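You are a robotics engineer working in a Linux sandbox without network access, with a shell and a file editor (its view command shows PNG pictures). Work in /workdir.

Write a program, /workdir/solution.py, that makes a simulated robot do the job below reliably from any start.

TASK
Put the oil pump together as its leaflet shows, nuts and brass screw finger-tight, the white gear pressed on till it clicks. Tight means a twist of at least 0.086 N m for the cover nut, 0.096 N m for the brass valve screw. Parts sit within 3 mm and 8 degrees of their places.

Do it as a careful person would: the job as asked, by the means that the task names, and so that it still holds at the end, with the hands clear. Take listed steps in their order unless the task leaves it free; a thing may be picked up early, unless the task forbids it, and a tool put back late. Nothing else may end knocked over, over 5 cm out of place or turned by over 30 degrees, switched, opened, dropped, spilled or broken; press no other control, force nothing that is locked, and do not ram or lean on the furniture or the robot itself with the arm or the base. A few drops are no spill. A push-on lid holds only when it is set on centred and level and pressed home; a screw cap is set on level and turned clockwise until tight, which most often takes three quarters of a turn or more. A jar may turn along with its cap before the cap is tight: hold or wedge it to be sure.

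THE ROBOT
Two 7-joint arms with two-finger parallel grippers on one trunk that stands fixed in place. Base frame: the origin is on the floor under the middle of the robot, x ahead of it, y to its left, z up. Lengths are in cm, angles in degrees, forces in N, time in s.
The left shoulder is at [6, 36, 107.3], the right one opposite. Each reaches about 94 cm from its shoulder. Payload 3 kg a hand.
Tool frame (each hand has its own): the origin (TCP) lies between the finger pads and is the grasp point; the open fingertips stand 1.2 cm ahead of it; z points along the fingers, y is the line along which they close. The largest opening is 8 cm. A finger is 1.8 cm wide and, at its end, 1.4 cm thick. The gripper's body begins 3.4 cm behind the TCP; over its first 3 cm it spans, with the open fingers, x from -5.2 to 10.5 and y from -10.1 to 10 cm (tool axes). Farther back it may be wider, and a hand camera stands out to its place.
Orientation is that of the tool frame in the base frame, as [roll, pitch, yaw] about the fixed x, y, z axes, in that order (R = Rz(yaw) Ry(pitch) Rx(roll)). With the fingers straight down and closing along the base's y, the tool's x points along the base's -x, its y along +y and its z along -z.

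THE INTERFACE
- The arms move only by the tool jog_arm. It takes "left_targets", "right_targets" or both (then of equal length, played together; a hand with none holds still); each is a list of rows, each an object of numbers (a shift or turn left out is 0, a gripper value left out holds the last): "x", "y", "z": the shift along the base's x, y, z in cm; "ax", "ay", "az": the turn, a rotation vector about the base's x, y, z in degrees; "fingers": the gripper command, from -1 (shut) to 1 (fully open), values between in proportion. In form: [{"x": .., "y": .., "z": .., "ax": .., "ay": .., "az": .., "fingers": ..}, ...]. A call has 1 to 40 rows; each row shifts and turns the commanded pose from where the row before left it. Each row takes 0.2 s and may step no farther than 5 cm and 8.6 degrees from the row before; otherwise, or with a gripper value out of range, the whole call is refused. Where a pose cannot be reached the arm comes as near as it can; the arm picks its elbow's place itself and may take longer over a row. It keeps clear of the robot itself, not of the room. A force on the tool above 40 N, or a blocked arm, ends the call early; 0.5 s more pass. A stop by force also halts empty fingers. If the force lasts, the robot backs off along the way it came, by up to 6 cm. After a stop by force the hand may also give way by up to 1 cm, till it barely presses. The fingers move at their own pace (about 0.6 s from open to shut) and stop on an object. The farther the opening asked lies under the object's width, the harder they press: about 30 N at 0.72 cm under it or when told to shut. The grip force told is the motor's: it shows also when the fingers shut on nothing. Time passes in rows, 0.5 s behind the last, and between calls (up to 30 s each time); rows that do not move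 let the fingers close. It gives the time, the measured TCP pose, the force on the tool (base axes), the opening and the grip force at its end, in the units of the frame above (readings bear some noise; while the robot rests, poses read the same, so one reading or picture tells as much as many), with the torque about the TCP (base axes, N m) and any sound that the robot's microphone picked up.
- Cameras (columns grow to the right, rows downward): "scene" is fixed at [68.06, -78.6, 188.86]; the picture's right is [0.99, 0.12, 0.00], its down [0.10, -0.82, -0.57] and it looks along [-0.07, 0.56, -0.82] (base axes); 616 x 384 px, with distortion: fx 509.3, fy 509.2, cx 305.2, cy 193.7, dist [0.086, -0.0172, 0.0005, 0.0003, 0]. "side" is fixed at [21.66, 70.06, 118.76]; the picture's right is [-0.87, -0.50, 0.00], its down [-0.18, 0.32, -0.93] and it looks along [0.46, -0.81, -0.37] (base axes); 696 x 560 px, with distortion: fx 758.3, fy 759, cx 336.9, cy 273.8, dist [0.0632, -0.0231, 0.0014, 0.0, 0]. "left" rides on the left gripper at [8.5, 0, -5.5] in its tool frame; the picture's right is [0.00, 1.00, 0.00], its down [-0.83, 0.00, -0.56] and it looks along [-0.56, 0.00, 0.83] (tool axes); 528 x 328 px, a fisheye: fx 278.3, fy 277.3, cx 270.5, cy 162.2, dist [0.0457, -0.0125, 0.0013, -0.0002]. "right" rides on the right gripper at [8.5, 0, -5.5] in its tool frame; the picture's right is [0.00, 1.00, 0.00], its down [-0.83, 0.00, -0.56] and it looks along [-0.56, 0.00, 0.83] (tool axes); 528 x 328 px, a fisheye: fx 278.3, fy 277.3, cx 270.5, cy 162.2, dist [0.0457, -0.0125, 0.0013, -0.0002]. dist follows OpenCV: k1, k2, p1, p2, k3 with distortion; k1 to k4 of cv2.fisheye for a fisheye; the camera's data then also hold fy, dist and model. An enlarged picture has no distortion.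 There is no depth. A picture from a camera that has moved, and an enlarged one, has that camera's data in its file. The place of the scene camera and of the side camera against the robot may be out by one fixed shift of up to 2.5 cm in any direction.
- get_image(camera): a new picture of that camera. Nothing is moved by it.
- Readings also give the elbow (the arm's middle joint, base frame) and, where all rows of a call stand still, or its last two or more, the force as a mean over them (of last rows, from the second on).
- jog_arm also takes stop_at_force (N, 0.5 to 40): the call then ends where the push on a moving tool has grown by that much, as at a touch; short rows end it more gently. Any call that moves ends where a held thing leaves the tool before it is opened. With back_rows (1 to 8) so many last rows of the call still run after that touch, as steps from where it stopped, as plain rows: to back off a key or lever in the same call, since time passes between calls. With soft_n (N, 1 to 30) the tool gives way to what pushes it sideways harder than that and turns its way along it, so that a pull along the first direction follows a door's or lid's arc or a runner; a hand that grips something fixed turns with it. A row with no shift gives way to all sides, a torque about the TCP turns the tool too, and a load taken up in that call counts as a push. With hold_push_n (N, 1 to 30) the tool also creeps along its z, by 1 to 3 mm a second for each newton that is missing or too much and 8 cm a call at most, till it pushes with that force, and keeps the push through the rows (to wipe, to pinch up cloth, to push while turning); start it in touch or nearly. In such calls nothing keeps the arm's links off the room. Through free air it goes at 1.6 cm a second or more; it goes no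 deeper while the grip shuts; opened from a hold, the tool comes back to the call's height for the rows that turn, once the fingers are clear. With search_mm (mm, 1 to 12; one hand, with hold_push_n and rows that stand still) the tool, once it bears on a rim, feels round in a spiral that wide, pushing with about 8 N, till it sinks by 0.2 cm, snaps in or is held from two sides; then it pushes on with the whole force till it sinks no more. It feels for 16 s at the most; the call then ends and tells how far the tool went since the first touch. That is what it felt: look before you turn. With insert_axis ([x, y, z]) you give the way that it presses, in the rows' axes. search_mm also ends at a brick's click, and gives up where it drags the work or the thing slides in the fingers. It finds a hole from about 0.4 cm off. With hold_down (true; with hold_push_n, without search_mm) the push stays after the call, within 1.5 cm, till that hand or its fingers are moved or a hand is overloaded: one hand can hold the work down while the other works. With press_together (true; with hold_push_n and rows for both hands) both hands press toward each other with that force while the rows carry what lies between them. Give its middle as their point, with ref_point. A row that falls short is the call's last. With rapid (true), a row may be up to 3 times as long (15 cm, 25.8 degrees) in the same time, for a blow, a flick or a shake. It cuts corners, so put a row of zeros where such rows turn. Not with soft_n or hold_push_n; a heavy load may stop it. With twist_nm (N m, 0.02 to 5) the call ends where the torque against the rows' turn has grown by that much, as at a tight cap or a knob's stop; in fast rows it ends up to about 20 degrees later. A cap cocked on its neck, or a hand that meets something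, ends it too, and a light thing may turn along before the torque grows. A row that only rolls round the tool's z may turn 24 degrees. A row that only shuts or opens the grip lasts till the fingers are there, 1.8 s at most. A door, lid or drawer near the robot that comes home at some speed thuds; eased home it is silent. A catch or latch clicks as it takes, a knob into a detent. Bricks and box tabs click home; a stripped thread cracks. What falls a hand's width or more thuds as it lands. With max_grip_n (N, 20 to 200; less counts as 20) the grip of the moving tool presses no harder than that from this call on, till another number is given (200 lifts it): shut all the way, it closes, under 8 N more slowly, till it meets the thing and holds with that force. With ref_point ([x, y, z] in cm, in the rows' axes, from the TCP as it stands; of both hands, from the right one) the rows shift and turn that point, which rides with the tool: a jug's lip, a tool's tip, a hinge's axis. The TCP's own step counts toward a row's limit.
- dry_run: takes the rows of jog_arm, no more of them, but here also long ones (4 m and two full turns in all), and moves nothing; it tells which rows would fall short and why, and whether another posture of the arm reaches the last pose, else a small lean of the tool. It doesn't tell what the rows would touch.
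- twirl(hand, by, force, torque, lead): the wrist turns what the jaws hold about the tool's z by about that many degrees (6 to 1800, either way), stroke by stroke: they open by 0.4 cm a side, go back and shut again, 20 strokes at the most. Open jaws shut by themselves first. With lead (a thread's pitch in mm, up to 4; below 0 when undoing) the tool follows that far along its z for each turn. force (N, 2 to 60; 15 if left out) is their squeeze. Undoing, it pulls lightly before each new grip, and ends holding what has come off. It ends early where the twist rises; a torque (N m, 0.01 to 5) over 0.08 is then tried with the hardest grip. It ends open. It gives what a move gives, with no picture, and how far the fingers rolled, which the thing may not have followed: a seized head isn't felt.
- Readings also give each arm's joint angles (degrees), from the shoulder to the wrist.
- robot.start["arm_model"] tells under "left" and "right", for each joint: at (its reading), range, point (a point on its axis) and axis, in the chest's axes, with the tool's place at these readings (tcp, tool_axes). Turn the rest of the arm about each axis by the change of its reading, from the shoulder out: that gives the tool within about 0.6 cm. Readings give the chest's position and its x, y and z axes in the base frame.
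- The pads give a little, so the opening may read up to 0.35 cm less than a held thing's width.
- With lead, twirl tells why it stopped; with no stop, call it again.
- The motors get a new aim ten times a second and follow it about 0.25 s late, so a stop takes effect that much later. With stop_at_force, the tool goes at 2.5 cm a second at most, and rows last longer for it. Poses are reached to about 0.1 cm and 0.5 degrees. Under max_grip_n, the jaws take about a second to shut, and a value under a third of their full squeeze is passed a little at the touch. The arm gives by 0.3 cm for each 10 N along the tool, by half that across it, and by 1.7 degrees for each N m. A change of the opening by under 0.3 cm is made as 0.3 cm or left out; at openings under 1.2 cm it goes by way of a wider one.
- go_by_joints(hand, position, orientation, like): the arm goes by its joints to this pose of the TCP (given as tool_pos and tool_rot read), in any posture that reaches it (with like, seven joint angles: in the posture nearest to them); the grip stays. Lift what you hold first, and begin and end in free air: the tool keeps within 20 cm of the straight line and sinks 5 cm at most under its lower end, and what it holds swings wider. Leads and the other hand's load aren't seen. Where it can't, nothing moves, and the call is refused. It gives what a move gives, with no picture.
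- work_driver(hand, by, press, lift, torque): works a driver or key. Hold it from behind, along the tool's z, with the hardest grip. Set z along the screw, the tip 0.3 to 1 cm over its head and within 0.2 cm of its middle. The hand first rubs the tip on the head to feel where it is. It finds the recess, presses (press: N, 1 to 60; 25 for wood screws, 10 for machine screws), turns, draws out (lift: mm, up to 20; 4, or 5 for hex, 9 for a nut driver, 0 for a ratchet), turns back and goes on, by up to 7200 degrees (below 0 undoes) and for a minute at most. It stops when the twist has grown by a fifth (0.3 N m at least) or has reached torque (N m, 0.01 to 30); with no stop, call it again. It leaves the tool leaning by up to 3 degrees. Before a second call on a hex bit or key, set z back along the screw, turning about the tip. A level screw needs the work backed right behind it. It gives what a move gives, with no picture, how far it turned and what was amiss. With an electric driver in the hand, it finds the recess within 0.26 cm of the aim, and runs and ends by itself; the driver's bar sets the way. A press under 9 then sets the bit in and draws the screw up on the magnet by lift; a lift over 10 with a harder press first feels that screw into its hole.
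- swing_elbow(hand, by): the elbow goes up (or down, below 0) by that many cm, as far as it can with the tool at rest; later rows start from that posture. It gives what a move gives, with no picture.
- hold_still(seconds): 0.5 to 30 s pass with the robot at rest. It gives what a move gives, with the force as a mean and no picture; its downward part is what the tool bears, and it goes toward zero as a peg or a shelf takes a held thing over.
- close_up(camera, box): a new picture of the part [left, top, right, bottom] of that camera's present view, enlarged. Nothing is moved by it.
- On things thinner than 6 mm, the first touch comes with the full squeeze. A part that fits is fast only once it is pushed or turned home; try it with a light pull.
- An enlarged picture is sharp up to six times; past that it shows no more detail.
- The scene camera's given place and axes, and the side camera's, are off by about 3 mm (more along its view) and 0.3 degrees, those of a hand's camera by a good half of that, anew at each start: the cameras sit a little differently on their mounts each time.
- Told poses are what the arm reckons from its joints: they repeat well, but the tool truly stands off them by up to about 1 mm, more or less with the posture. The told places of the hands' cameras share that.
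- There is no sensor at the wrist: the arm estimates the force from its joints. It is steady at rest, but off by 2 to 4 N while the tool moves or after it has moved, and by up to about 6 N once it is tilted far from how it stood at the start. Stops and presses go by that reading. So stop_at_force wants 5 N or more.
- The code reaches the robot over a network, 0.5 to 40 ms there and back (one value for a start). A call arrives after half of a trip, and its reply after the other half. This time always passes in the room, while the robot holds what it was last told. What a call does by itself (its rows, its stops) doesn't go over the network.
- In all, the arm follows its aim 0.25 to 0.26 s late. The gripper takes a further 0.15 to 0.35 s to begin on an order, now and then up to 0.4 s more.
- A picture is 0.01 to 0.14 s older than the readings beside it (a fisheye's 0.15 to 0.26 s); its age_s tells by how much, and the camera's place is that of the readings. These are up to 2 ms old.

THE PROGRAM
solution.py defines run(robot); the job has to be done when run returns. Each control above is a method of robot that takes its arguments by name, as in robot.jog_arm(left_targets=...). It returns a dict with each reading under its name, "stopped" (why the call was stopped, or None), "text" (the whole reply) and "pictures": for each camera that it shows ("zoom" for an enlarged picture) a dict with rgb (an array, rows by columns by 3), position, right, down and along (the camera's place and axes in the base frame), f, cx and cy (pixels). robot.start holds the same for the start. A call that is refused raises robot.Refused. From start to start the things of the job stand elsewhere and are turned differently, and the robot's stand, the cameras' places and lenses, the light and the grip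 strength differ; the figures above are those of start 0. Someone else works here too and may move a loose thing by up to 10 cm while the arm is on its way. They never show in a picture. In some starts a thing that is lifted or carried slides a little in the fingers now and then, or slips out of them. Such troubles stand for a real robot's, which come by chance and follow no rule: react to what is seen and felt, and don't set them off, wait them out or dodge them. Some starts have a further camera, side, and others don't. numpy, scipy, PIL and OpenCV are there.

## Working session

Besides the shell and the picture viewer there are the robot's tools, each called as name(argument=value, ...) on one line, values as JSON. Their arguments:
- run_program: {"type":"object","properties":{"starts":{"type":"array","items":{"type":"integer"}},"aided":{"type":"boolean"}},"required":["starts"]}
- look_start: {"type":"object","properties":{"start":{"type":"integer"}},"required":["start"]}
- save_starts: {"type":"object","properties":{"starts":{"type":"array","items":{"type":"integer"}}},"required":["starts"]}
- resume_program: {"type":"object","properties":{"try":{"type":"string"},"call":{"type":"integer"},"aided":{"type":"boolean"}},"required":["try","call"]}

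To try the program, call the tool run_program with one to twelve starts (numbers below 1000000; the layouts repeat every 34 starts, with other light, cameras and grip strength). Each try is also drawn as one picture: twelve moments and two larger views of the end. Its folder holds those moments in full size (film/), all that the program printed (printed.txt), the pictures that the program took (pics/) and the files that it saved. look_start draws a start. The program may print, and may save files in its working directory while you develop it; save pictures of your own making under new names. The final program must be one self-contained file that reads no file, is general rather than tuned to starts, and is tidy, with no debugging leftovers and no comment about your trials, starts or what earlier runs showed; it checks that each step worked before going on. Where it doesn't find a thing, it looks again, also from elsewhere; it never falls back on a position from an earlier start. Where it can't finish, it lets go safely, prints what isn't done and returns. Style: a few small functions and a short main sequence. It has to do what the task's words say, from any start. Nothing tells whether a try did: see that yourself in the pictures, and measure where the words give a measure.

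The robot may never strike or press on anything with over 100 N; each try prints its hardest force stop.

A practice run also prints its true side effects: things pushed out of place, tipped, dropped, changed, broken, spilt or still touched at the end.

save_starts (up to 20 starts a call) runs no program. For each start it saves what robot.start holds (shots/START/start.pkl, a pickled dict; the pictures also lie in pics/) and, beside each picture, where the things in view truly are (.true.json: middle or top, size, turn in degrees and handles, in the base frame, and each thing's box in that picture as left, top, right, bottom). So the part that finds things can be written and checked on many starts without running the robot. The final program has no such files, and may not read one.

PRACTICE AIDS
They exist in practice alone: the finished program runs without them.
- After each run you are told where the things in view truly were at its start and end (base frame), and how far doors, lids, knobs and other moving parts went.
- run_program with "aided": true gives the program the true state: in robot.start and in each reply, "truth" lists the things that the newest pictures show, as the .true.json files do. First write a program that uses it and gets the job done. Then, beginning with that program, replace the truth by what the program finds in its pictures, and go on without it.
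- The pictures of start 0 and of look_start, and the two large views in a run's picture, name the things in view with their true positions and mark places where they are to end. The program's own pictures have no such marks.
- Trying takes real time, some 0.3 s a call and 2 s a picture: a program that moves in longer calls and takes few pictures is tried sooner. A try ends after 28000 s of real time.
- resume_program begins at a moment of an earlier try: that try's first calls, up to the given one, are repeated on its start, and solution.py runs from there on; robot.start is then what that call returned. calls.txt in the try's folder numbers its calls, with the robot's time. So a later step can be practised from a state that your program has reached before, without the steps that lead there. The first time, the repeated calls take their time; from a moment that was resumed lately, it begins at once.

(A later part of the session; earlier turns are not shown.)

```bash
cd /workdir && cat src/g_job.py
```

```text
# ---------------------------------------------------------------- moving about the bench and looking for the parts

class Scout:
    """Moves one hand at a time over the bench and keeps track of what is there."""

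    def __init__(self, robot):
        self.hands = [Hand(robot, side) for side in ('left', 'right')]
        self.hand, self.bench = self.hands[1], Bench()
        self.load = self.held = None    # the part in the hand, and its pose in the tool's frame
        self.tries, self.mishaps = 0, (Trouble, robot.Refused)
        for hand in self.hands:
            hand.fingers(8)
            hand.move(hand.home, step=4.5)
            hand.calibrate()

    def planner(self, part):
        return Planner(self.bench, part, self.hands, whim=self.tries)

    def use(self, hand):
        if hand is not self.hand:
            self.travel(self.hand.home)
            self.hand = hand

    def travel(self, goal):
        """Goes up, across and down, no higher than it takes to clear everything."""
        hand = self.hand
        path = np.array([hand.pose] + glide(hand.pose, goal, 2))
        if self.bench.mat is not None:
            points = [PALM, finger_points(hand.width)]
            if self.load:
                points.append(carry(self.held, self.load.shape.rims[::5, :3]))
            gaps = Relief(self.bench.things(self.load)).gap(carry(path, np.concatenate(points)), 12)
            z = np.maximum(path[:, 2, 3], maximum_filter1d(path[:, 2, 3] + 1.2 - gaps, 3))
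            path[:, 2, 3] = np.minimum(np.maximum.accumulate(z), np.maximum.accumulate(z[::-1])[::-1])
        if apart(path[0], hand.pose) > .1:
            hand.go(path[0], step=1.5)
        hand.go(*path[1:], *[goal] * bool(apart(path[-1], goal) > .1))
        if apart(hand.pose, goal) > .5:
            raise Trouble(f'the {hand.side} hand falls short of its goal')

    def look(self, point, radius, *left_out):
        return self.hand.look(point, radius, self.bench.things(self.load, *left_out))

    def scan(self, aside, back=0):
        """A picture of a stretch of the bench from above its front edge, and the point in its middle."""
        tool, middle = viewpoint(carry(self.bench.mat, (back - 11, aside, 25))), carry(self.bench.mat, (2, aside, 0))
        self.use(max(self.hands, key=lambda hand: hand.spare(tool)))
        self.hand.fingers(8)
        self.travel(pose((min(self.hand.spare(tool) - 2, 0) * 1.3, 0, 0)) @ tool)
        return self.look(middle, 18), middle

    def overview(self):
        """Finds the mat, the pump's body and the leaflet, first from afar and then from close by."""
        for y in (-6, 10, -22, 2):
            self.travel(viewpoint((40, y, 113), 0, 8))
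            if self.bench.locate(self.hand.look((72, y, MAT), 45)):
                self.bench.adjust(self.scan(0)[0])
                return self.bench.find_body([self.look(self.bench.body[:3, 3], 10)], coarse=.5)
        raise Trouble('the mat, the pump body or the leaflet is not in sight')

    def survey(self):
        """Looks for all loose parts anew, from other places for each try and again if one is missing."""
        bench = self.bench
        loose = sorted((part for part in bench.parts if not part.fitted), key=lambda part: -part.shape.size)
        for part in loose:
            part.pose = None
            if part.shape is SHAFT:
                bench.fixtures = []
        for attempt in (self.tries, self.tries + 1):
            back, aside = ((0, 0), (5, 4), (-5, -5), (9, -3))[attempt % 4]
            pictures = []
            for y in (-10, -30, 10, 30):
                view, middle = self.scan(aside + y, back)
                span = middle[1] + np.array((-30 if y == -30 else -12, 30 if y == 30 else 12))
                pictures += [(self.look(spot, 6), spot) for spot in bench.spots(view, middle, span)]
            self.identify(loose, pictures)
            if all(part.pose is not None for part in loose):
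                break

    def identify(self, loose, pictures):
        """Finds the loose parts. The plain plunger resembles a piece of almost anything, so it comes last."""
        for plain, tipped, part in product((False, True), (False, True), loose):
            if part.pose is None and (part.shape is PLUNGER) == plain:
                fits = self.bench.candidates(part, pictures, tipped)
                if tipped:
                    fits += self.bench.candidates(part, pictures, False)[:1]
                    fits = [self.second_look(part, *fit[1:]) for fit in sorted(fits, key=lambda fit: -fit[0])[:3]
                            if fit[0] > fits[0][0] - .2]
                for score, T, view in sorted(fits, key=lambda fit: fit[0]):
                    if score > (.36 if tipped else .55):
                        part.pose, part.view = T, view
                if part.shape is SHAFT and part.pose is not None and tilt(part.pose) < 15:
                    self.bench.fixtures = [(HOLDER, part.pose)]

    def second_look(self, part, T, first):
        """Checks a doubtful fit from close by and from another side."""
        middle = carry(T, part.shape.middle)
        tools = np.array([tool_at(middle + (0, 0, up), yaw, lean)
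                          for yaw, lean, up in product(range(-90, 91, 15), (-10, 0, 10, 20), (7, 12))])
        alike = unit(carry(tools, CAMERA[:3, 3:].T)[:, 0] - middle) @ unit(first.eye - middle)
        costs = self.planner(part).effort(tools, 7) + 20 * np.abs(alike - .88) + (tools[:, 2, 3] - middle[2]) / 2
        h, k = np.unravel_index(costs.argmin(), costs.shape)
        if np.isinf(costs[h, k]):
            return 0, T, first
        self.use(self.hands[h])
        self.travel(tools[k])
        view = self.look(middle, 2 + part.shape.size / 2, part)
        T = best_fit(part.shape, [T], [first, view], LOOSE, .2)[1]
        return min(agreement(part.shape, T, v) for v in (first, view)) * self.bench.possible(part, T), T, view

    def inspect(self, part):
        """Finds the part again from where the hand is now; tells whether it lies as was thought."""
        old, shape = part.pose, part.shape
        spot = carry(old, shape.middle)
        view = self.look(spot, 2.5 + shape.size / 2, part)
        self.bench.adjust(view)
        score, T = self.bench.match(part, view, spot, False)
        if score > .5 and tilt(old) < 5:
            askew = wrap(heading(T) - heading(self.bench.mat), 90)
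            if shape is SHAFT and abs(askew) < 12:    # its holder has it square to the mat; its mirror flats show little
                T = T @ spin(-askew)
            turned = heading(T) - heading(old)
            T = T @ spin(wrap(turned, part.period or 1e-6) - turned)
        elif part.view and tilt(old) >= 5:
            T = best_fit(shape, [old], [part.view, view], LOOSE, .2)[1]
            score = (agreement(shape, T, view) + .15) * self.bench.possible(part, T)
        if score < .5:
            score, T = self.bench.match(part, view, spot, True)
        part.pose, part.view = T if score > .45 else None, view
        if part.pose is None:
            raise Trouble(f'the {part.name} is not where it was')
        return apart(old, T) < .8


# ---------------------------------------------------------------- handling the parts

class Fitter(Scout):
    def take(self, part):
        """Picks the part up, and gives the plan that the grasp was chosen for."""
        for _ in range(4):
            plan = self.planner(part).fetch()
            self.use(plan.hand)
            self.hand.fingers(plan.width + PLAY)
            self.travel(raised(part.pose @ plan.grasp, 4))
            if self.inspect(part) and self.planner(part).allows(plan):
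                self.grasp(part, plan)
                return plan
        raise Trouble(f'the {part.name} does not stay where it is')

    def grasp(self, part, plan):
        hand, shape, tool = self.hand, part.shape, part.pose @ plan.grasp
        hand.go(raised(tool, 3), step=1)
        touched = not hand.move(tool, step=.4, stop_at_force=8) or hand.pose[2, 3] > tool[2, 3] + .12
        if touched:
            hand.go(raised(hand.pose, .1), free=False)
        if hand.pose[2, 3] > tool[2, 3] + .45:
            raise Trouble(f'something is in the way of the {part.name}')
        view = self.look(carry(part.pose, shape.middle), 1.5 + shape.size / 2, part)
        rocking = .3 if tilt(part.pose) < 5 else 3
        T = best_fit(shape, [part.pose], [part.view, view], (.2, .2, .15, rocking, rocking, 3))[1]
        if agreement(shape, T, view) < .3:
            raise Trouble(f'the {part.name} is not between the fingers')
        tool = T @ plan.grasp
        hand.settle(raised(tool, touched * max(hand.pose[2, 3] - tool[2, 3], 0)), .1)
        hand.fingers(0, max_grip_n=part.grip)
        if not .68 * plan.width < hand.width < plan.width + .25:
            raise Trouble(f'the fingers did not close on the {part.name} as they should')
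        self.load, self.held, part.pose, part.view = part, inv(hand.pose) @ T, T, None
        hand.go(raised(hand.pose, 2.5), step=1)

    def let_go(self):
        """Opens the fingers a little and rises clear."""
        self.load = None
        self.hand.go(raised(self.hand.pose, 3), step=1, opening=self.hand.width + PLAY)

    def lower(self, depth):
        """Goes straight down, and on after a touch while that gets it further. Gives how far it falls short."""
        hand = self.hand
        level = hand.pose[2, 3] - depth
        for _ in range(5):
            before = hand.pose[2, 3]
            if hand.move(raised(hand.pose, level - before), step=.12, stop_at_force=6) or before - hand.pose[2, 3] < .06:
                break
        return hand.pose[2, 3] - level

    def set_down(self, goal):
        part, hand = self.load, self.hand
        self.travel(raised(goal, 1.5) @ inv(self.held))
        self.lower(1.5)
        T = hand.pose @ self.held
        upright = np.abs(T[2, 2]) > .7
        part.pose = pose((*carry(T, part.shape.middle)[:2], MAT), (0, 0, heading(T))) if upright else T
        self.let_go()

    def watch(self, earlier=()):
        """Sees how the part sits in the hand, and where the body is below it."""
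        part, hand = self.load, self.hand
        point = (carry(self.bench.body, (*part.seat[:2], part.mouth)) + hand.pose[:3, 3]) / 2
        view = self.look(point, 5.5)
        score, T = best_fit(part.shape, [hand.pose @ self.held], [view], (.15, .15, .01, 3, 1, 1), .15, view.camera)
        if score < .35:
            raise Trouble(f'the {part.name} has slipped')
        self.held = inv(hand.pose) @ T
        view.covers.append((part.shape, T))
        self.bench.find_body([view, *earlier])
        return view

    def put_in(self, part, seat):
        """Lines the part up over its place by sight and lowers it in."""
        hand, bench = self.hand, self.bench

        def tool(height):
            return bench.body @ raised(seat, part.mouth + height - part.seat[2]) @ inv(self.held)

        for aside in (0, .1, -.1):
            self.travel(tool(3.5))
            above = [self.watch()]
            for height in (1.7, .6):
                hand.go(tool(height), step=.4, stop_at_force=8)
                self.watch(above)
            hand.settle(pose(carry(spin(heading(hand.pose @ DOWN)), (aside, 0, 0))) @ tool(.25), .035)
            beyond = 0 if part.two_way else .3
            if self.lower(part.mouth + .25 - part.entered + beyond) - beyond < .2:
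                return
            hand.go(raised(hand.pose, 2), step=.5)
        raise Trouble(f'the {part.name} does not go in')

    def press(self, part):
        """Pushes the part on, a little more each time, till it clicks."""
        hand, clicked = self.hand, False
        for _ in range(14):
            stopped = not hand.move(raised(hand.aim, -.15), free=False)
            clicked = 'snap' in str(hand.reply.get('heard'))
            if stopped or clicked:
                break
        hand.move(hand.pose, free=False)
        if not clicked:
            raise Trouble(f'the {part.name} does not click')

    def turn(self, part, angle, **options):
        """Turns the nut or screw clockwise along its thread."""
        hand, body = self.hand, self.bench.body
        sunk = raised(part.pose, -min(part.pitch * angle / 360, part.pose[2, 3] - part.seat[2])) @ spin(-angle)
        hand.go(body @ sunk @ inv(body @ part.pose) @ hand.aim, free=False, max_grip_n=part.grip, **options)
        part.pose = sunk
        if hand.width < .75 * part.holds[0][1]:
            raise Trouble(f'the {part.name} is not between the fingers')

    def resists(self, part, angle):
        """Grips the flats and turns by small steps. Tells whether the part is so tight that it spreads the jaws,
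        which takes a twist of about 0.14 N m."""
        hand = self.hand
        hand.fingers(0, max_grip_n=part.grip)
        flats = hand.width
        if flats < part.holds[0][1]:
            for step in np.diff(np.r_[0:angle - 5:20, angle]):
                self.turn(part, step)
                if hand.width > flats + .08:
                    return True
        return False

    def measure(self, part, earlier=()):
        """Sees where the body is and how the part sits in it. Gives the picture and whether the part shows in it."""
        bench = self.bench
        view = self.look(carry(bench.place(part), part.shape.middle), 5)
        bench.find_body([view, *earlier], part)
        covers, view.covers = view.covers, view.covers[:1] + bench.things(part)
        guesses = [bench.body @ raised(part.pose, z - part.pose[2, 3]) @ spin(turned)
                   for z in (part.pose[2, 3], part.seat[2]) for turned in ((0, 20, -20) if part.pitch else (0,))]
        fits = [refine(part.shape, T, [view], (.03, .03, .3, .3, .3, 8)) for T in guesses]
        score, T = max(((agreement(part.shape, T, view), inv(bench.body) @ T) for T in fits), key=lambda fit: fit[0])
        view.covers = covers
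        if score > .45:
            part.pose = pose((*part.seat[:2], T[2, 3])) @ spin(heading(T))
        return view, score > .45

    def tighten(self, part):
        """Turns the nut or screw on, stroke by stroke, till it has twice been found tight."""
        hand, grasp, first, last = self.planner(part).strokes()
        opening, tight = part.holds[0][1] + PLAY, 0

        def yaw():
            return first - (first - heading(self.bench.place(part)) - 30) % 60

        def start():
            return pose(self.bench.place(part)[:3, 3]) @ spin(yaw()) @ grasp

        def far():
            return part.pose[2, 3] > part.seat[2] + .08

        self.use(hand)
        hand.fingers(opening)
        self.travel(raised(start(), 4))
        above = self.measure(part)[0]
        hand.go(raised(start(), 1.5), step=1)
        if not self.measure(part, [above])[1]:
            return
        hand.go(raised(start(), 1.2), start(), step=.3, stop_at_force=8)
        for _ in range(22):
            hand.settle(start(), .05)
            if not far():
                tight += self.resists(part, yaw() - last)
                if tight == 2:
                    return self.let_go()
                hand.go(start(), free=False, opening=opening)
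            for _ in range(400 // (first - last)):
                if far():
                    self.turn(part, yaw() - last, opening=0)
                    hand.go(start(), free=False, opening=opening)
            self.measure(part)
        raise Trouble(f'the {part.name} does not get tight')

    def check(self, part):
        """Sees that the part is down on its seat; the plunger and the spring sink out of sight."""
        seen = self.measure(part)[1]
        if seen and part.pose[2, 3] > part.seat[2] + (.1 if part.pitch else .2):
            raise Trouble(f'the {part.name} is not down on its seat')
        if not seen and part.shape not in (PLUNGER, SPRING):
            part.pose, part.fitted = None, False
            raise Trouble(f'the {part.name} is not in its place')
        part.pose[2, 3] = part.seat[2]

    def fetch(self, part):
        """Takes the part up so that it can go in, if need be by way of the mat. Gives its pose at the seat."""
        for _ in range(4):
            plan = self.take(part)
            if plan.direct:
                return plan.goal
            self.set_down(plan.goal)
        raise Trouble(f'the {part.name} can not be taken so that it goes in')

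    def fit(self, part):
        """One try at a step of the leaflet."""
        if part.pose is None:
            self.overview()
            self.survey()
        if part.pose is None:
            raise Trouble(f'the {part.name} is not in sight')
        if not part.fitted:
            seat = self.fetch(part)
            self.put_in(part, seat)
            if part.shape is GEAR:
                self.press(part)
            part.pose, part.fitted = raised(seat, part.entered - part.seat[2]), True
            if part.pitch:
                self.turn(part, 30)
            self.let_go()
        if part.pitch:
            self.tighten(part)
        self.check(part)

    def release(self):
        """Puts back what the hand still carries, and lets go."""
        hand, part = self.hand, self.load
        hand.rest()
        if part and not part.fitted and hand.width > .5:
            hand.go(raised(hand.pose, 3), step=.5)
            self.set_down(part.pose)
        else:
            self.let_go()

    def recover(self, part):
        """Gets ready for a new try, trusting nothing that was seen before."""
        self.release()
        if part.fitted:
            self.overview()
            self.travel(self.viewing(part))
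        else:
            part.pose = None

    def viewing(self, part):
        """A pose of the hand from which it sees the fitted part."""
        tools = np.array([tool_at(self.bench.place(part)[:3, 3] + (0, 0, 8), yaw, lean)
                          for yaw, lean in product(range(-90, 91, 15), (0, 10, 20, 30))])
        return tools[self.planner(part).effort(tools, 3)[self.hands.index(self.hand)].argmin()]

    def complete(self, part):
        """Does a step of the leaflet, with new tries after any trouble; tells whether it is done."""
        for self.tries in range(6):
            try:
                if self.tries:
                    self.recover(part)
                self.fit(part)
                return True
            except self.mishaps as trouble:
                print(f'{part.name}: {trouble}')
        return False

    def withdraw(self):
        for act in (self.release, lambda: self.travel(self.hand.home)):
            try:
                act()
            except self.mishaps as trouble:
                print(trouble)


def run(robot):
    fitter = Fitter(robot)
    undone = list(fitter.bench.parts)
    while undone and fitter.complete(undone[0]):
        undone.pop(0)
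    fitter.withdraw()
    print('Not done: ' + ', '.join(part.name for part in undone) if undone else 'The oil pump is assembled.')
```

```bash
cd /workdir && cat src/d_motion.py src/e_bench.py src/f_plan.py
```

```text
# ---------------------------------------------------------------- the hands

DOWN = pose(turn=(0, 180, 0))
CAMERA = np.array([[0, -.827, -.5622, 8.5], [1, 0, 0, 0], [0, -.5622, .827, -5.52], [0, 0, 0, 1]])
TIP = 1.15
FINGER_LINES = np.array([((.66, .15, 1.125), (.66, 1.3, 1.125)), ((.87, .95, -.5), (.87, .95, .65)),
                         ((-.8, .83, -.58), (.8, .83, -.58)), ((-.87, .1, -.57), (-.87, .7, -.57)),
                         ((.87, 1.435, -.5), (.87, 1.435, .65))])


class Trouble(Exception):
    """A step did not go as it should."""


def tool_at(point, yaw, lean=0):
    """The tool pointing down. At yaw 0 its camera is on the robot's side; lean tips the fingers away from it."""
    return pose(point) @ spin(yaw) @ DOWN @ pose(turn=(0, -lean, 0))


def viewpoint(eye, yaw=0, lean=-5):
    """The tool's pose that has its camera at the eye."""
    return tool_at(eye, yaw, lean) @ pose(-CAMERA[:3, 3])


def glide(A, B, step):
    """Tool poses from A (left out) to B, a step apart, whose yaw never goes round by the back."""
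    def numbers(T):
        yaw = heading(T @ DOWN)
        return np.r_[T[:3, 3], turn_between(spin(yaw) @ DOWN, T), yaw]
    start, change = numbers(A), numbers(B) - numbers(A)
    count = int(max(np.linalg.norm(change[:3]) / step, (np.linalg.norm(change[3:6]) + abs(change[6])) / 8)) + 1
    return [pose(n[:3], n[3:6]) @ spin(n[6]) @ DOWN for n in np.linspace(start, start + change, count + 1)[1:]]


def jaws(width):
    """The fingers at this opening and the palm, as far as they hide things from the hand's camera."""
    return Shape(*[Prism(slab(1.8, thick), z0, z1, at=(0, side * (width + thick) / 2)) for side in (1, -1)
                   for thick, z0, z1 in ((1.45, -.6, TIP), (2.1, -2, -.6), (2.8, -3.4, -2))],
                 Prism(slab(4.2, 20), -5, -3.3), spacing=.5)


class Hand:
    def __init__(self, robot, side):
        self.robot, self.side, self.sign = robot, side, 1 if side == 'left' else -1
        self.rest()
        self.aim, self.mount = self.pose, CAMERA
        self.lens = robot.get_image(camera=side)['pictures'][side]
        self.home = tool_at((42, 45 * self.sign, 105), 0)

    def take(self, reply):
        at, angles, self.width = (reply[f'{self.side}_{name}'] for name in ('tool_pos', 'tool_rot', 'gripper_width'))
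        self.pose = pose(at, Rotation.from_euler('xyz', angles, True).as_rotvec(True))
        self.reply = reply

    def spare(self, tools):
        """By how much the arm could stretch beyond these poses; below zero also where the wrist can't turn so."""
        out = tools[..., :3, 3] - 20.7 * tools[..., :3, 2] - (6, 36 * self.sign, 107.3)
        along = (out * tools[..., :3, 2]).sum(-1)
        spare = 71.9 - np.hypot(along, np.sqrt((out ** 2).sum(-1) - along ** 2) - 8.8)
        yaw = heading(tools @ DOWN)
        roll = self.sign * (yaw - np.degrees(np.arctan2(out[..., 1], out[..., 0])))
        return np.where((roll > -170) & (roll < 108) & (np.abs(yaw) < 170), spare, -9)

    def jog(self, rows, **options):
        self.take(self.robot.jog_arm(**{self.side + '_targets': rows}, **options))
        return not self.reply['stopped']

    def rest(self):
        self.take(self.robot.hold_still(seconds=.5))

    def move(self, *stops, step=3, free=True, opening=None, **options):
        """Sets the fingers to the opening, goes by way of the stops and tells whether nothing stopped it. In free air
        it starts from where it is and comes to rest; in touch it starts from where it was told to be."""
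        path = [self.pose if free else self.aim]
        for stop in stops:
            path += glide(path[-1], stop, step)
        path += path[-1:] * 2 * free
        rows = [dict(zip(('x', 'y', 'z', 'ax', 'ay', 'az'), np.r_[B[:3, 3] - A[:3, 3], turn_between(A, B)].tolist()))
                for A, B in zip(path, path[1:])]
        if opening is not None:
            rows.insert(0, {'fingers': min(opening, 8) / 4 - 1})
        done = all(self.jog(rows[first:first + 40], **options) for first in range(0, len(rows), 40))
        self.aim = path[-1] if done else self.pose
        return done

    def go(self, *stops, **options):
        """A move that nothing should stop."""
        if not self.move(*stops, **options):
            raise Trouble(f'the {self.side} hand was stopped: {self.reply["stopped"]}')

    def fingers(self, opening, **options):
        self.move(free=False, opening=opening, **options)

    def settle(self, goal, within):
        """Goes to a nearby pose exactly. The arm moves in whole millimetres, so each try comes in from above."""
        for _ in range(4):
            miss = self.pose[:3, 3] - goal[:3, 3]
            if np.hypot(*miss[:2]) < within and abs(miss[2]) < .1 and np.linalg.norm(turn_between(self.pose, goal)) < .6:
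                break
            self.go(*[raised(goal, .3)] * bool(miss[2] < .25), goal, step=.8)
        if apart(self.pose, goal) > .3:
            raise Trouble(f'the {self.side} hand falls short of its goal')
        self.aim = self.pose

    def look(self, point, radius, covers=()):
        """An enlarged picture of what lies within the radius of the point."""
        camera, lens = self.pose @ self.mount, self.lens
        p = carry(inv(camera), point)
        off = np.arctan2(np.hypot(*p[:2]), p[2])
        middle = (lens['cx'], lens['cy']) + lens['f'] * off * (1 + lens['dist'][0] * off ** 2) * unit(p[:2])
        half = max(lens['f'] * radius / np.linalg.norm(p), 44)
        size = np.array(lens['rgb'].shape[1::-1])
        box = np.r_[(middle - half).clip(0, size - 30), (middle + half).clip(30, size)].astype(int).tolist()
        picture = self.robot.close_up(camera=self.side, box=box)['pictures']['zoom']
        return View(picture, camera, [(jaws(self.width), self.pose), *covers])

    def calibrate(self):
        """Finds how the camera really sits, from where it sees the open fingers."""
        views = [self.look(carry(self.pose, (0, side * 4.7, .3)), 2.2) for side in (-1, 1)]
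        lines = [(line + (0, self.width / 2, 0)) * (1, side, 1) for line in FINGER_LINES for side in (1, -1)]
        for view in views:
            view.covers = []
        seen = refine(Shape(lines=lines, spacing=.03), self.pose, views, (.25, .25, .25, .2, .2, .2), .2, self.pose)
        self.mount = inv(seen) @ self.pose @ self.mount


# ---------------------------------------------------------------- what is where on the bench

FLAT = (.5, .5, .03, .2, .2, 8)
LYING = (.3, .3, .03, 3, 3, 3)
LOOSE = (.3, .3, .3, 12, 12, 12)


def lay(shape, T, view, level):
    """Shifts the shape along the line of sight till its lowest point is at that level."""
    middle, low = carry(T, shape.middle), carry(T, shape.rims[:, :3])[:, 2].min()
    return pose(view.point(view.pixels(middle), middle[2] + level - low) - middle) @ T


def attitudes(part, tipped):
    """The ways that the part may be turned: standing, or else tipped in any direction."""
    if not tipped:
        return [spin(a) for a in range(0, part.period or 1, 6)]
    return [spin(toward) @ pose(turn=(0, down, 0)) @ spin(a) for down in range(15, 91 if part.two_way else 181, 15)
            for toward in np.linspace(0, 360, int(22 * np.sin(np.radians(down))) + 1, endpoint=False)
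            for a in range(0, part.period or 1, 15)]


class Bench:
    def __init__(self):
        self.parts, self.fixtures = leaflet(), []
        self.mat = self.body = self.easel = None

    def locate(self, view):
        """Finds the green mat, the pump's body on it and the leaflet behind it; tells whether all are in sight."""
        points = lattice(np.arange(35, 105, .25), np.arange(-70, 70, .25), MAT)[:, :, 0]
        r, g, b = np.moveaxis(cv2.blur(view.sample(view.rgb, points), (3, 3)) + 1., 2, 0)
        green = cv2.morphologyEx(np.uint8((g > 1.2 * r) & (g > 1.1 * b)), cv2.MORPH_OPEN, np.ones((3, 3)))
        _, labels, stats, _ = cv2.connectedComponentsWithStats(green)
        stats[0, cv2.CC_STAT_AREA] = 0
        region = points[labels == stats[:, cv2.CC_STAT_AREA].argmax()]
        middle, _, angle = cv2.minAreaRect(np.float32(region[:, :2]))
        slack = (1, 1, *FLAT[2:])
        mat_seen, mat = best_fit(PAD, [pose((*middle, MAT), (0, 0, wrap(angle, 90)))], [view], slack, .6)
        covered = PAD.contains(carry(inv(mat), points.reshape(-1, 3)), .1).reshape(green.shape) & (green == 0)
        widest = points.reshape(-1, 3)[cv2.distanceTransform(np.uint8(covered), cv2.DIST_L2, 3).argmax()]
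        guesses = search(BODY, [pose(widest) @ spin(a) for a in range(0, 360, 6)], view, 4, .3)
        body_seen, body = best_fit(BODY, guesses[:3], [view], slack, .4)
        guesses = [mat @ pose((11, y, TABLE - MAT), (0, 0, a)) for y in range(-12, 13, 4) for a in (-4, 0, 4)]
        easel_seen, easel = best_fit(PRINT, search(PRINT, guesses, view, 2.5, .3)[:3], [view], slack, .4)
        found = min(mat_seen, body_seen, easel_seen) > .3
        if found:
            self.mat, self.body, self.easel = mat, body, easel
        return found

    def place(self, part):
        return self.body @ part.pose if part.fitted else part.pose

    def things(self, *left_out):
        """The shapes and poses of all that is known; the mat, the leaflet and the body come first."""
        return [(PAD, self.mat), (EASEL, self.easel), (BODY, self.body)] + self.fixtures + [
            (p.shape, self.place(p)) for p in self.parts if p.pose is not None and p not in left_out]

    def adjust(self, view):
        """Corrects the places of the mat and the leaflet by a closer picture."""
        covers = view.covers
        view.covers = [cover for cover in covers if cover[0] not in (PAD, EASEL)]
        self.mat, self.easel = (refine(shape, T, [view], (.4, .4, .01, .05, .05, .4), .25)
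                                for shape, T in ((PAD, self.mat), (PRINT, self.easel)))
        view.covers = covers

    def find_body(self, views, left_out=None, coarse=.2):
        """Fits the body, with the parts that are in it, to a picture; to two from different places also in height."""
        members = [(BODY, np.eye(4))] + [(p.shape, p.pose) for p in self.parts if p.fitted and p is not left_out]
        for view in views:
            view.covers = [(shape, T) for shape, T in view.covers
                           if not any(shape is s and apart(T, self.body @ C) < 1.5 for s, C in members)]
        pump = Assembly(members)
        body = refine(pump, self.body, views, (.5, .5, .15 if views[1:] else .01, .2, .2, 3), coarse)
        if agreement(pump, body, views[0]) < .4:
            raise Trouble('the pump body is not where it was')
        self.body = body

    def spots(self, view, near, span):
        """The places between two y where the picture shows something that is not known yet, the clearest first."""
        points = carry(self.mat, lattice(np.arange(-12.4, 28, .2), np.arange(-48, 48, .2), .05)[:, :, 0])
        bare = np.uint8(view.sees(points.reshape(-1, 3)).reshape(points.shape[:2]))
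        strength = view.sample(view.corners(.35 * view.scale(near)), points) * cv2.erode(bare, np.ones((9, 9)))
        peak = (strength == cv2.dilate(strength, np.ones((7, 7)))) & (strength > .2)
        peak &= (points[..., 1] > span[0]) & (points[..., 1] < span[1])
        spots = []
        for point in points[peak][np.argsort(-strength[peak])]:
            if all(np.linalg.norm(point - other) > 2.1 for other in spots):
                spots.append(point)
        return spots[:24]

    def possible(self, part, T):
        """Whether the part could be there: on the table or the mat, and not inside anything."""
        middle, points = carry(T, part.shape.middle), carry(T, part.shape.rims[::5, :3])
        within = np.concatenate([middle + share * (points - middle) for share in (.9, .5)])
        inside = [shape.contains(carry(inv(C), within), -.25 if shape is PAD else 0).mean()
                  for shape, C in self.things(part) if shape not in (EASEL, HOLDER)]
        over_mat = PAD.contains(carry(inv(self.mat), [middle]) * (1, 1, 0), .3)[0]
        return max(inside) < .03 and (over_mat or points[:, 2].min() < MAT - .5)

    def match(self, part, view, spot, tipped):
        """How well the part fits what the picture shows near the spot, and in which pose."""
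        shape, blur = part.shape, .06 + .02 * part.shape.size
        view.covers[1:] = self.things(part)
        poses = [lay(shape, pose(spot) @ R @ pose(-shape.middle), view, MAT) for R in attitudes(part, tipped)]
        guesses = search(shape, poses, view, 1.5 + .45 * shape.size, blur, view.covers[3:])
        fits = [(0, None)]
        for T, level in product(guesses[:10 if tipped else 2], (TABLE, MAT)):
            for slack in (LOOSE, LOOSE, LYING) if tipped else (FLAT,):
                T = refine(shape, lay(shape, T, view, level), [view], slack, 1.5 * blur if slack != LYING else .05)
                score = agreement(shape, T, view)
                if score < .2:
                    break
            if score > .3 and not tipped:
                score, T = best_fit(shape, [T], [view], FLAT, .04)
                if shape is SHAFT:
                    score = max(score - .12, (score + best_fit(HOLDER, [T], [view], FLAT)[0]) / 2)
            shown = view.sees(view.edges(shape, T, whole=True)[0]).mean()
            if shown > .45 and view.tint(shape, T) == part.tint and self.possible(part, T):
                fits.append((score - .1 * (1 - shown), T))
        return max(fits, key=lambda fit: fit[0])

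    def candidates(self, part, pictures, tipped):
        """The part's fits to close pictures of spots, each with its score and picture, the best first."""
        fits = []
        for view, spot in pictures:
            view.covers[1:] = self.things(part)
            if view.sees(spot[None])[0] and all(fit[0] < .65 for fit in fits):
                fits.append((*self.match(part, view, spot, tipped), view))
        return sorted((fit for fit in fits if fit[0] > .33), key=lambda fit: -fit[0])


# ---------------------------------------------------------------- choosing grasps that leave room for the hand

PLAY = .7    # how much wider than a part the fingers open
PALM = np.array([(x, y, z) for x, z in ((-2, -3.4), (0, -3.4), (2, -3.4), (-2.2, -7), (2.2, -7), (-3, -14), (3, -14))
                 for y in np.linspace(-10, 10, 14)] +
                [(x, y, z) for x, z in ((-5.2, -7.7), (-5.2, -4.2), (-3.5, -4.2)) for y in (-1.6, 0, 1.6)] +
                [(x, y, z) for x, z in ((6.9, -6.2), (8.2, -4.4), (9.4, -5.3), (10.5, -6.3)) for y in (-1.2, 0, 1.2)] +
                [(4, 0, -8.6), (5.5, 0, -7.8)] + [(*4.8 * ray, z) for ray in RAYS[::30] for z in range(-12, -30, -4)])
OFFSETS = 0, -.35, .35, -.65, .65    # of the part from the middle of the pads


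def finger_points(width):
    """Points on the fingers, from where they hold that width to where they have let it go."""
    layers = (TIP, .66, 1.4), (.65, .88, 1.44), (-.6, .88, 1.44), (-1.6, .9, 2.1), (-2.6, 1, 2.7)
    return np.array([(x, side * y, z) for z, half, thick in layers for x in np.linspace(-half, half, 4)
                     for y in np.linspace(width / 2, (width + PLAY) / 2 + thick, 4) for side in (1, -1)])


class Relief:
    """How high things stand at each place on the bench, in cells of a millimetre."""

    def __init__(self, things):
        self.origin = things[0][1][:2, 3] - (40, 70)
        heights = np.full((800, 1400), TABLE, np.float32)
        blocks = [carry(T, np.concatenate([np.c_[p.outline, np.full(360, z)] for z in (p.z0, p.z1)]))
                  for shape, T in things for p in shape.prisms if not p.hole]
        for block in sorted(blocks, key=lambda block: block[:, 2].max()):
            cv2.fillConvexPoly(heights, cv2.convexHull(np.stack(self.cells(block)[::-1], 1)), block[:, 2].max())
        self.heights = {0: heights}
        self.room = cv2.distanceTransform(np.uint8(np.abs(heights - MAT) < .3), cv2.DIST_L2, 3) / 10

    def cells(self, points):
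        return tuple(np.int32((points[..., k] - self.origin[k]) * 10 + .5).clip(0, n - 1)
                     for k, n in enumerate((800, 1400)))

    def gap(self, points, mm):
        """How far the lowest of each set of points is above all that stands within so many millimetres."""
        if mm not in self.heights:
            kernel = cv2.getStructuringElement(cv2.MORPH_ELLIPSE, (2 * mm + 1, 2 * mm + 1))
            self.heights[mm] = cv2.dilate(self.heights[0], kernel)
        return (points[..., 2] - self.heights[mm][self.cells(points)]).min(-1)


def grip(hold, yaw, lean, offset=0, roll=0):
    """The tool's pose in the frame of a standing part, with the lowest edge of the fingertips at the hold."""
    height = hold + .66 * abs(np.sin(np.radians(lean))) + 2 * abs(np.sin(np.radians(roll)))
    return tool_at((0, 0, height), yaw, lean) @ pose(turn=(roll, 0, 0)) @ pose((offset, 0, -TIP))


def grasps(part):
    """Groups of tool poses in the part's frame, each with its width between the fingers and a cost for each pose."""
    across, _, along = np.ptp(part.shape.box, axis=0)
    kinds = [(hold, width, part.flats or 10, 2 * rank) for rank, (hold, width) in enumerate(part.holds)]
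    for hold, width, every, cost in kinds + [(part.holds[0][0], 1.2 * part.holds[0][1], 10, 7)] * bool(part.flats):
        ways = np.array(list(product(range(part.flats // 2, 360, every), range(-40, 41, 5), OFFSETS)))
        yield np.array([grip(hold, *way) for way in ways]), width, cost + 14 * ways[:, 2] ** 2
    if tilt(part.pose) > 35:
        level = np.degrees(np.arctan2(part.pose[2, 1], part.pose[2, 0]))
        ways = np.array(list(product((0, 180), (0, -12, 12), range(-180, 180, 5), (.15, .4, .7), OFFSETS)))
        yield (np.array([tool_at((0, 0, part.waist), level + side + roll, lean) @ pose((offset, 0, deep - TIP))
                         for side, roll, lean, deep, offset in ways]), across, 7 + np.abs(ways) @ (0, .2, 0, -4, 5))
        yield np.array([pose(part.shape.middle) @ spin(a) @ pose(turn=(90, 0, 0)) @ pose((0, 0, -.7))
                        for a in range(0, 360, 10)]), along, np.full(36, 8.)


@dataclass
class Plan:
    cost: float = np.inf
    hand: Hand = None
    grasp: np.ndarray = None   # the tool's pose in the part's frame
    width: float = 0
    goal: np.ndarray = None    # the part's pose: at its seat in the body's frame, or set down on the mat
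    direct: bool = False       # the goal is the seat


class Planner:
    """Weighs ways to handle one part. With whim, it strays from the best ones, so that a new try differs."""

    def __init__(self, bench, part, hands, whim=0):
        self.bench, self.part, self.hands, self.whim = bench, part, hands, whim
        self.relief, self.margin = Relief(bench.things(part)), 7

    def effort(self, tools, width):
        """For each hand, the cost of each of these poses; infinite where it has no room or can't reach."""
        fingers, gap = carry(tools, finger_points(width)), self.relief.gap
        cost = tilt(tools @ DOWN) / 10 + np.abs(heading(tools @ DOWN)) / 60 + 3 * (gap(fingers, 4) < .1)
        cost[(gap(fingers, 1) < .1) | (gap(carry(tools, PALM), self.margin) < self.margin / 18)] = np.inf
        spare = np.array([hand.spare(tools) for hand in self.hands])
        return cost + np.where(spare > self.margin / 10, 8 / (1 + spare.clip(0)), np.inf) + self.whim * np.random.rand(*spare.shape)

    def allows(self, plan):
        """Whether the grasp still has room, now that the part has been seen better."""
        self.margin = 2
        return np.isfinite(self.effort(self.part.pose @ plan.grasp[None], plan.width)[self.hands.index(plan.hand), 0])

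    def seats(self, tools, width):
        """The ways to put the part in: the grasps that they suit, the part's poses, and the costs."""
        part = self.part
        for angle in range(0, 360, 10) if part.key is None else range(part.key, part.key + 360, part.period):
            seat = pose(part.seat) @ spin(angle)
            entered = self.bench.body @ raised(seat, part.entered - part.seat[2])
            costs = [self.effort(entered @ spin(-turn) @ tools, width) for turn in ((0, 30) if part.pitch else (0,))]
            yield np.arange(len(tools)), np.tile(seat, (len(tools), 1, 1)), np.max(costs, 0)

    def free_places(self):
        """The two places on each half of the mat where the part has the most room."""
        places = []
        for side, rows in product((1, -1), ((10, 13, 16), (19, 22, 25))):
            points = carry(self.bench.mat, lattice((-6, -4, -2, 0), np.array(rows) * side, 0).reshape(-1, 3))
            room = self.relief.room[self.relief.cells(points)]
            if room.max() > self.part.shape.size / 2 + 1:
                places.append(points[room.argmax()])
        return places

    def rests(self, tools, width):
        """The ways to set the part down: upright if it can be, else lying with its top toward the robot."""
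        shape = self.part.shape
        for place, yaw, lean in product(self.free_places(), range(-135, 136, 45), range(-45, 36, 10)):
            poses = tool_at((0, 0, 0), yaw, lean) @ inv(tools)
            off = np.minimum(tilt(poses), 180 - tilt(poses)) if self.part.two_way else tilt(poses)
            which = np.flatnonzero((off < 21) | (np.abs(off - 90) < 16))
            if len(which):
                poses, off = poses[which], off[which]
                poses[:, :3, 3] += place - carry(poses, [shape.middle])[:, 0]
                poses[:, 2, 3] += MAT - carry(poses, shape.rims[::4, :3])[..., 2].min(1)
                lying = 40 + np.abs(off - 90) / 5 + 10 * poses[:, 0, 2]
                yield which, poses, self.effort(poses @ tools[which], width) + np.where(off < 21, off / 4, lying)

    def cheapest(self, groups, direct):
        best = Plan()
        for tools, width, costs in groups:
            hopeful = costs.min(0) < best.cost
            tools, costs = tools[hopeful], costs[:, hopeful]
            for which, goals, more in (self.seats if direct else self.rests)(tools, width) if len(tools) else ():
                total = costs[:, which] + more
                h, k = np.unravel_index(total.argmin(), total.shape)
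                if total[h, k] < best.cost:
                    best = Plan(total[h, k], self.hands[h], tools[which[k]], width, goals[k], direct)
        return best

    def fetch(self):
        """A grasp that takes the part to its seat or, failing that, to a better place on the mat."""
        for self.margin in (7, 3):
            groups = []
            for tools, width, costs in grasps(self.part):
                costs = costs + self.effort(self.part.pose @ tools, width)
                usable = np.isfinite(costs).any(0)
                if usable.any() and width + PLAY < 8:
                    groups.append((tools[usable], width, costs[:, usable]))
            for direct in (True, False):
                plan = self.cheapest(groups, direct)
                if plan.hand:
                    return plan
        raise Trouble(f'there is no way to take the {self.part.name}')

    def strokes(self):
        """A hand, its grasp (at yaw 0) and the yaws between which it can turn a nut or screw."""
        yaws, best = np.arange(165, -166, -5), (np.inf,)
        turns = pose(carry(self.bench.body, self.part.seat)) @ np.array([spin(yaw) for yaw in yaws])
        for (rank, (hold, width)), lean, roll in product(enumerate(self.part.holds), range(-10, 46, 5), range(-9, 10, 3)):
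            grasp = grip(hold, 0, lean, 0, roll)
            costs = self.effort(turns @ grasp, width) + rank + abs(roll)
            for span, cost in ((140, 2), (80, 4), (65, 20)):
                worst = np.lib.stride_tricks.sliding_window_view(costs, span // 5 + 1, 1).max(2) + cost
                h, k = np.unravel_index(worst.argmin(), worst.shape)
                if worst[h, k] < best[0]:
                    best = worst[h, k], self.hands[h], grasp, yaws[k], yaws[k] - span
        if len(best) == 1:
            raise Trouble(f'there is no room to turn the {self.part.name}')
        return best[1:]
```

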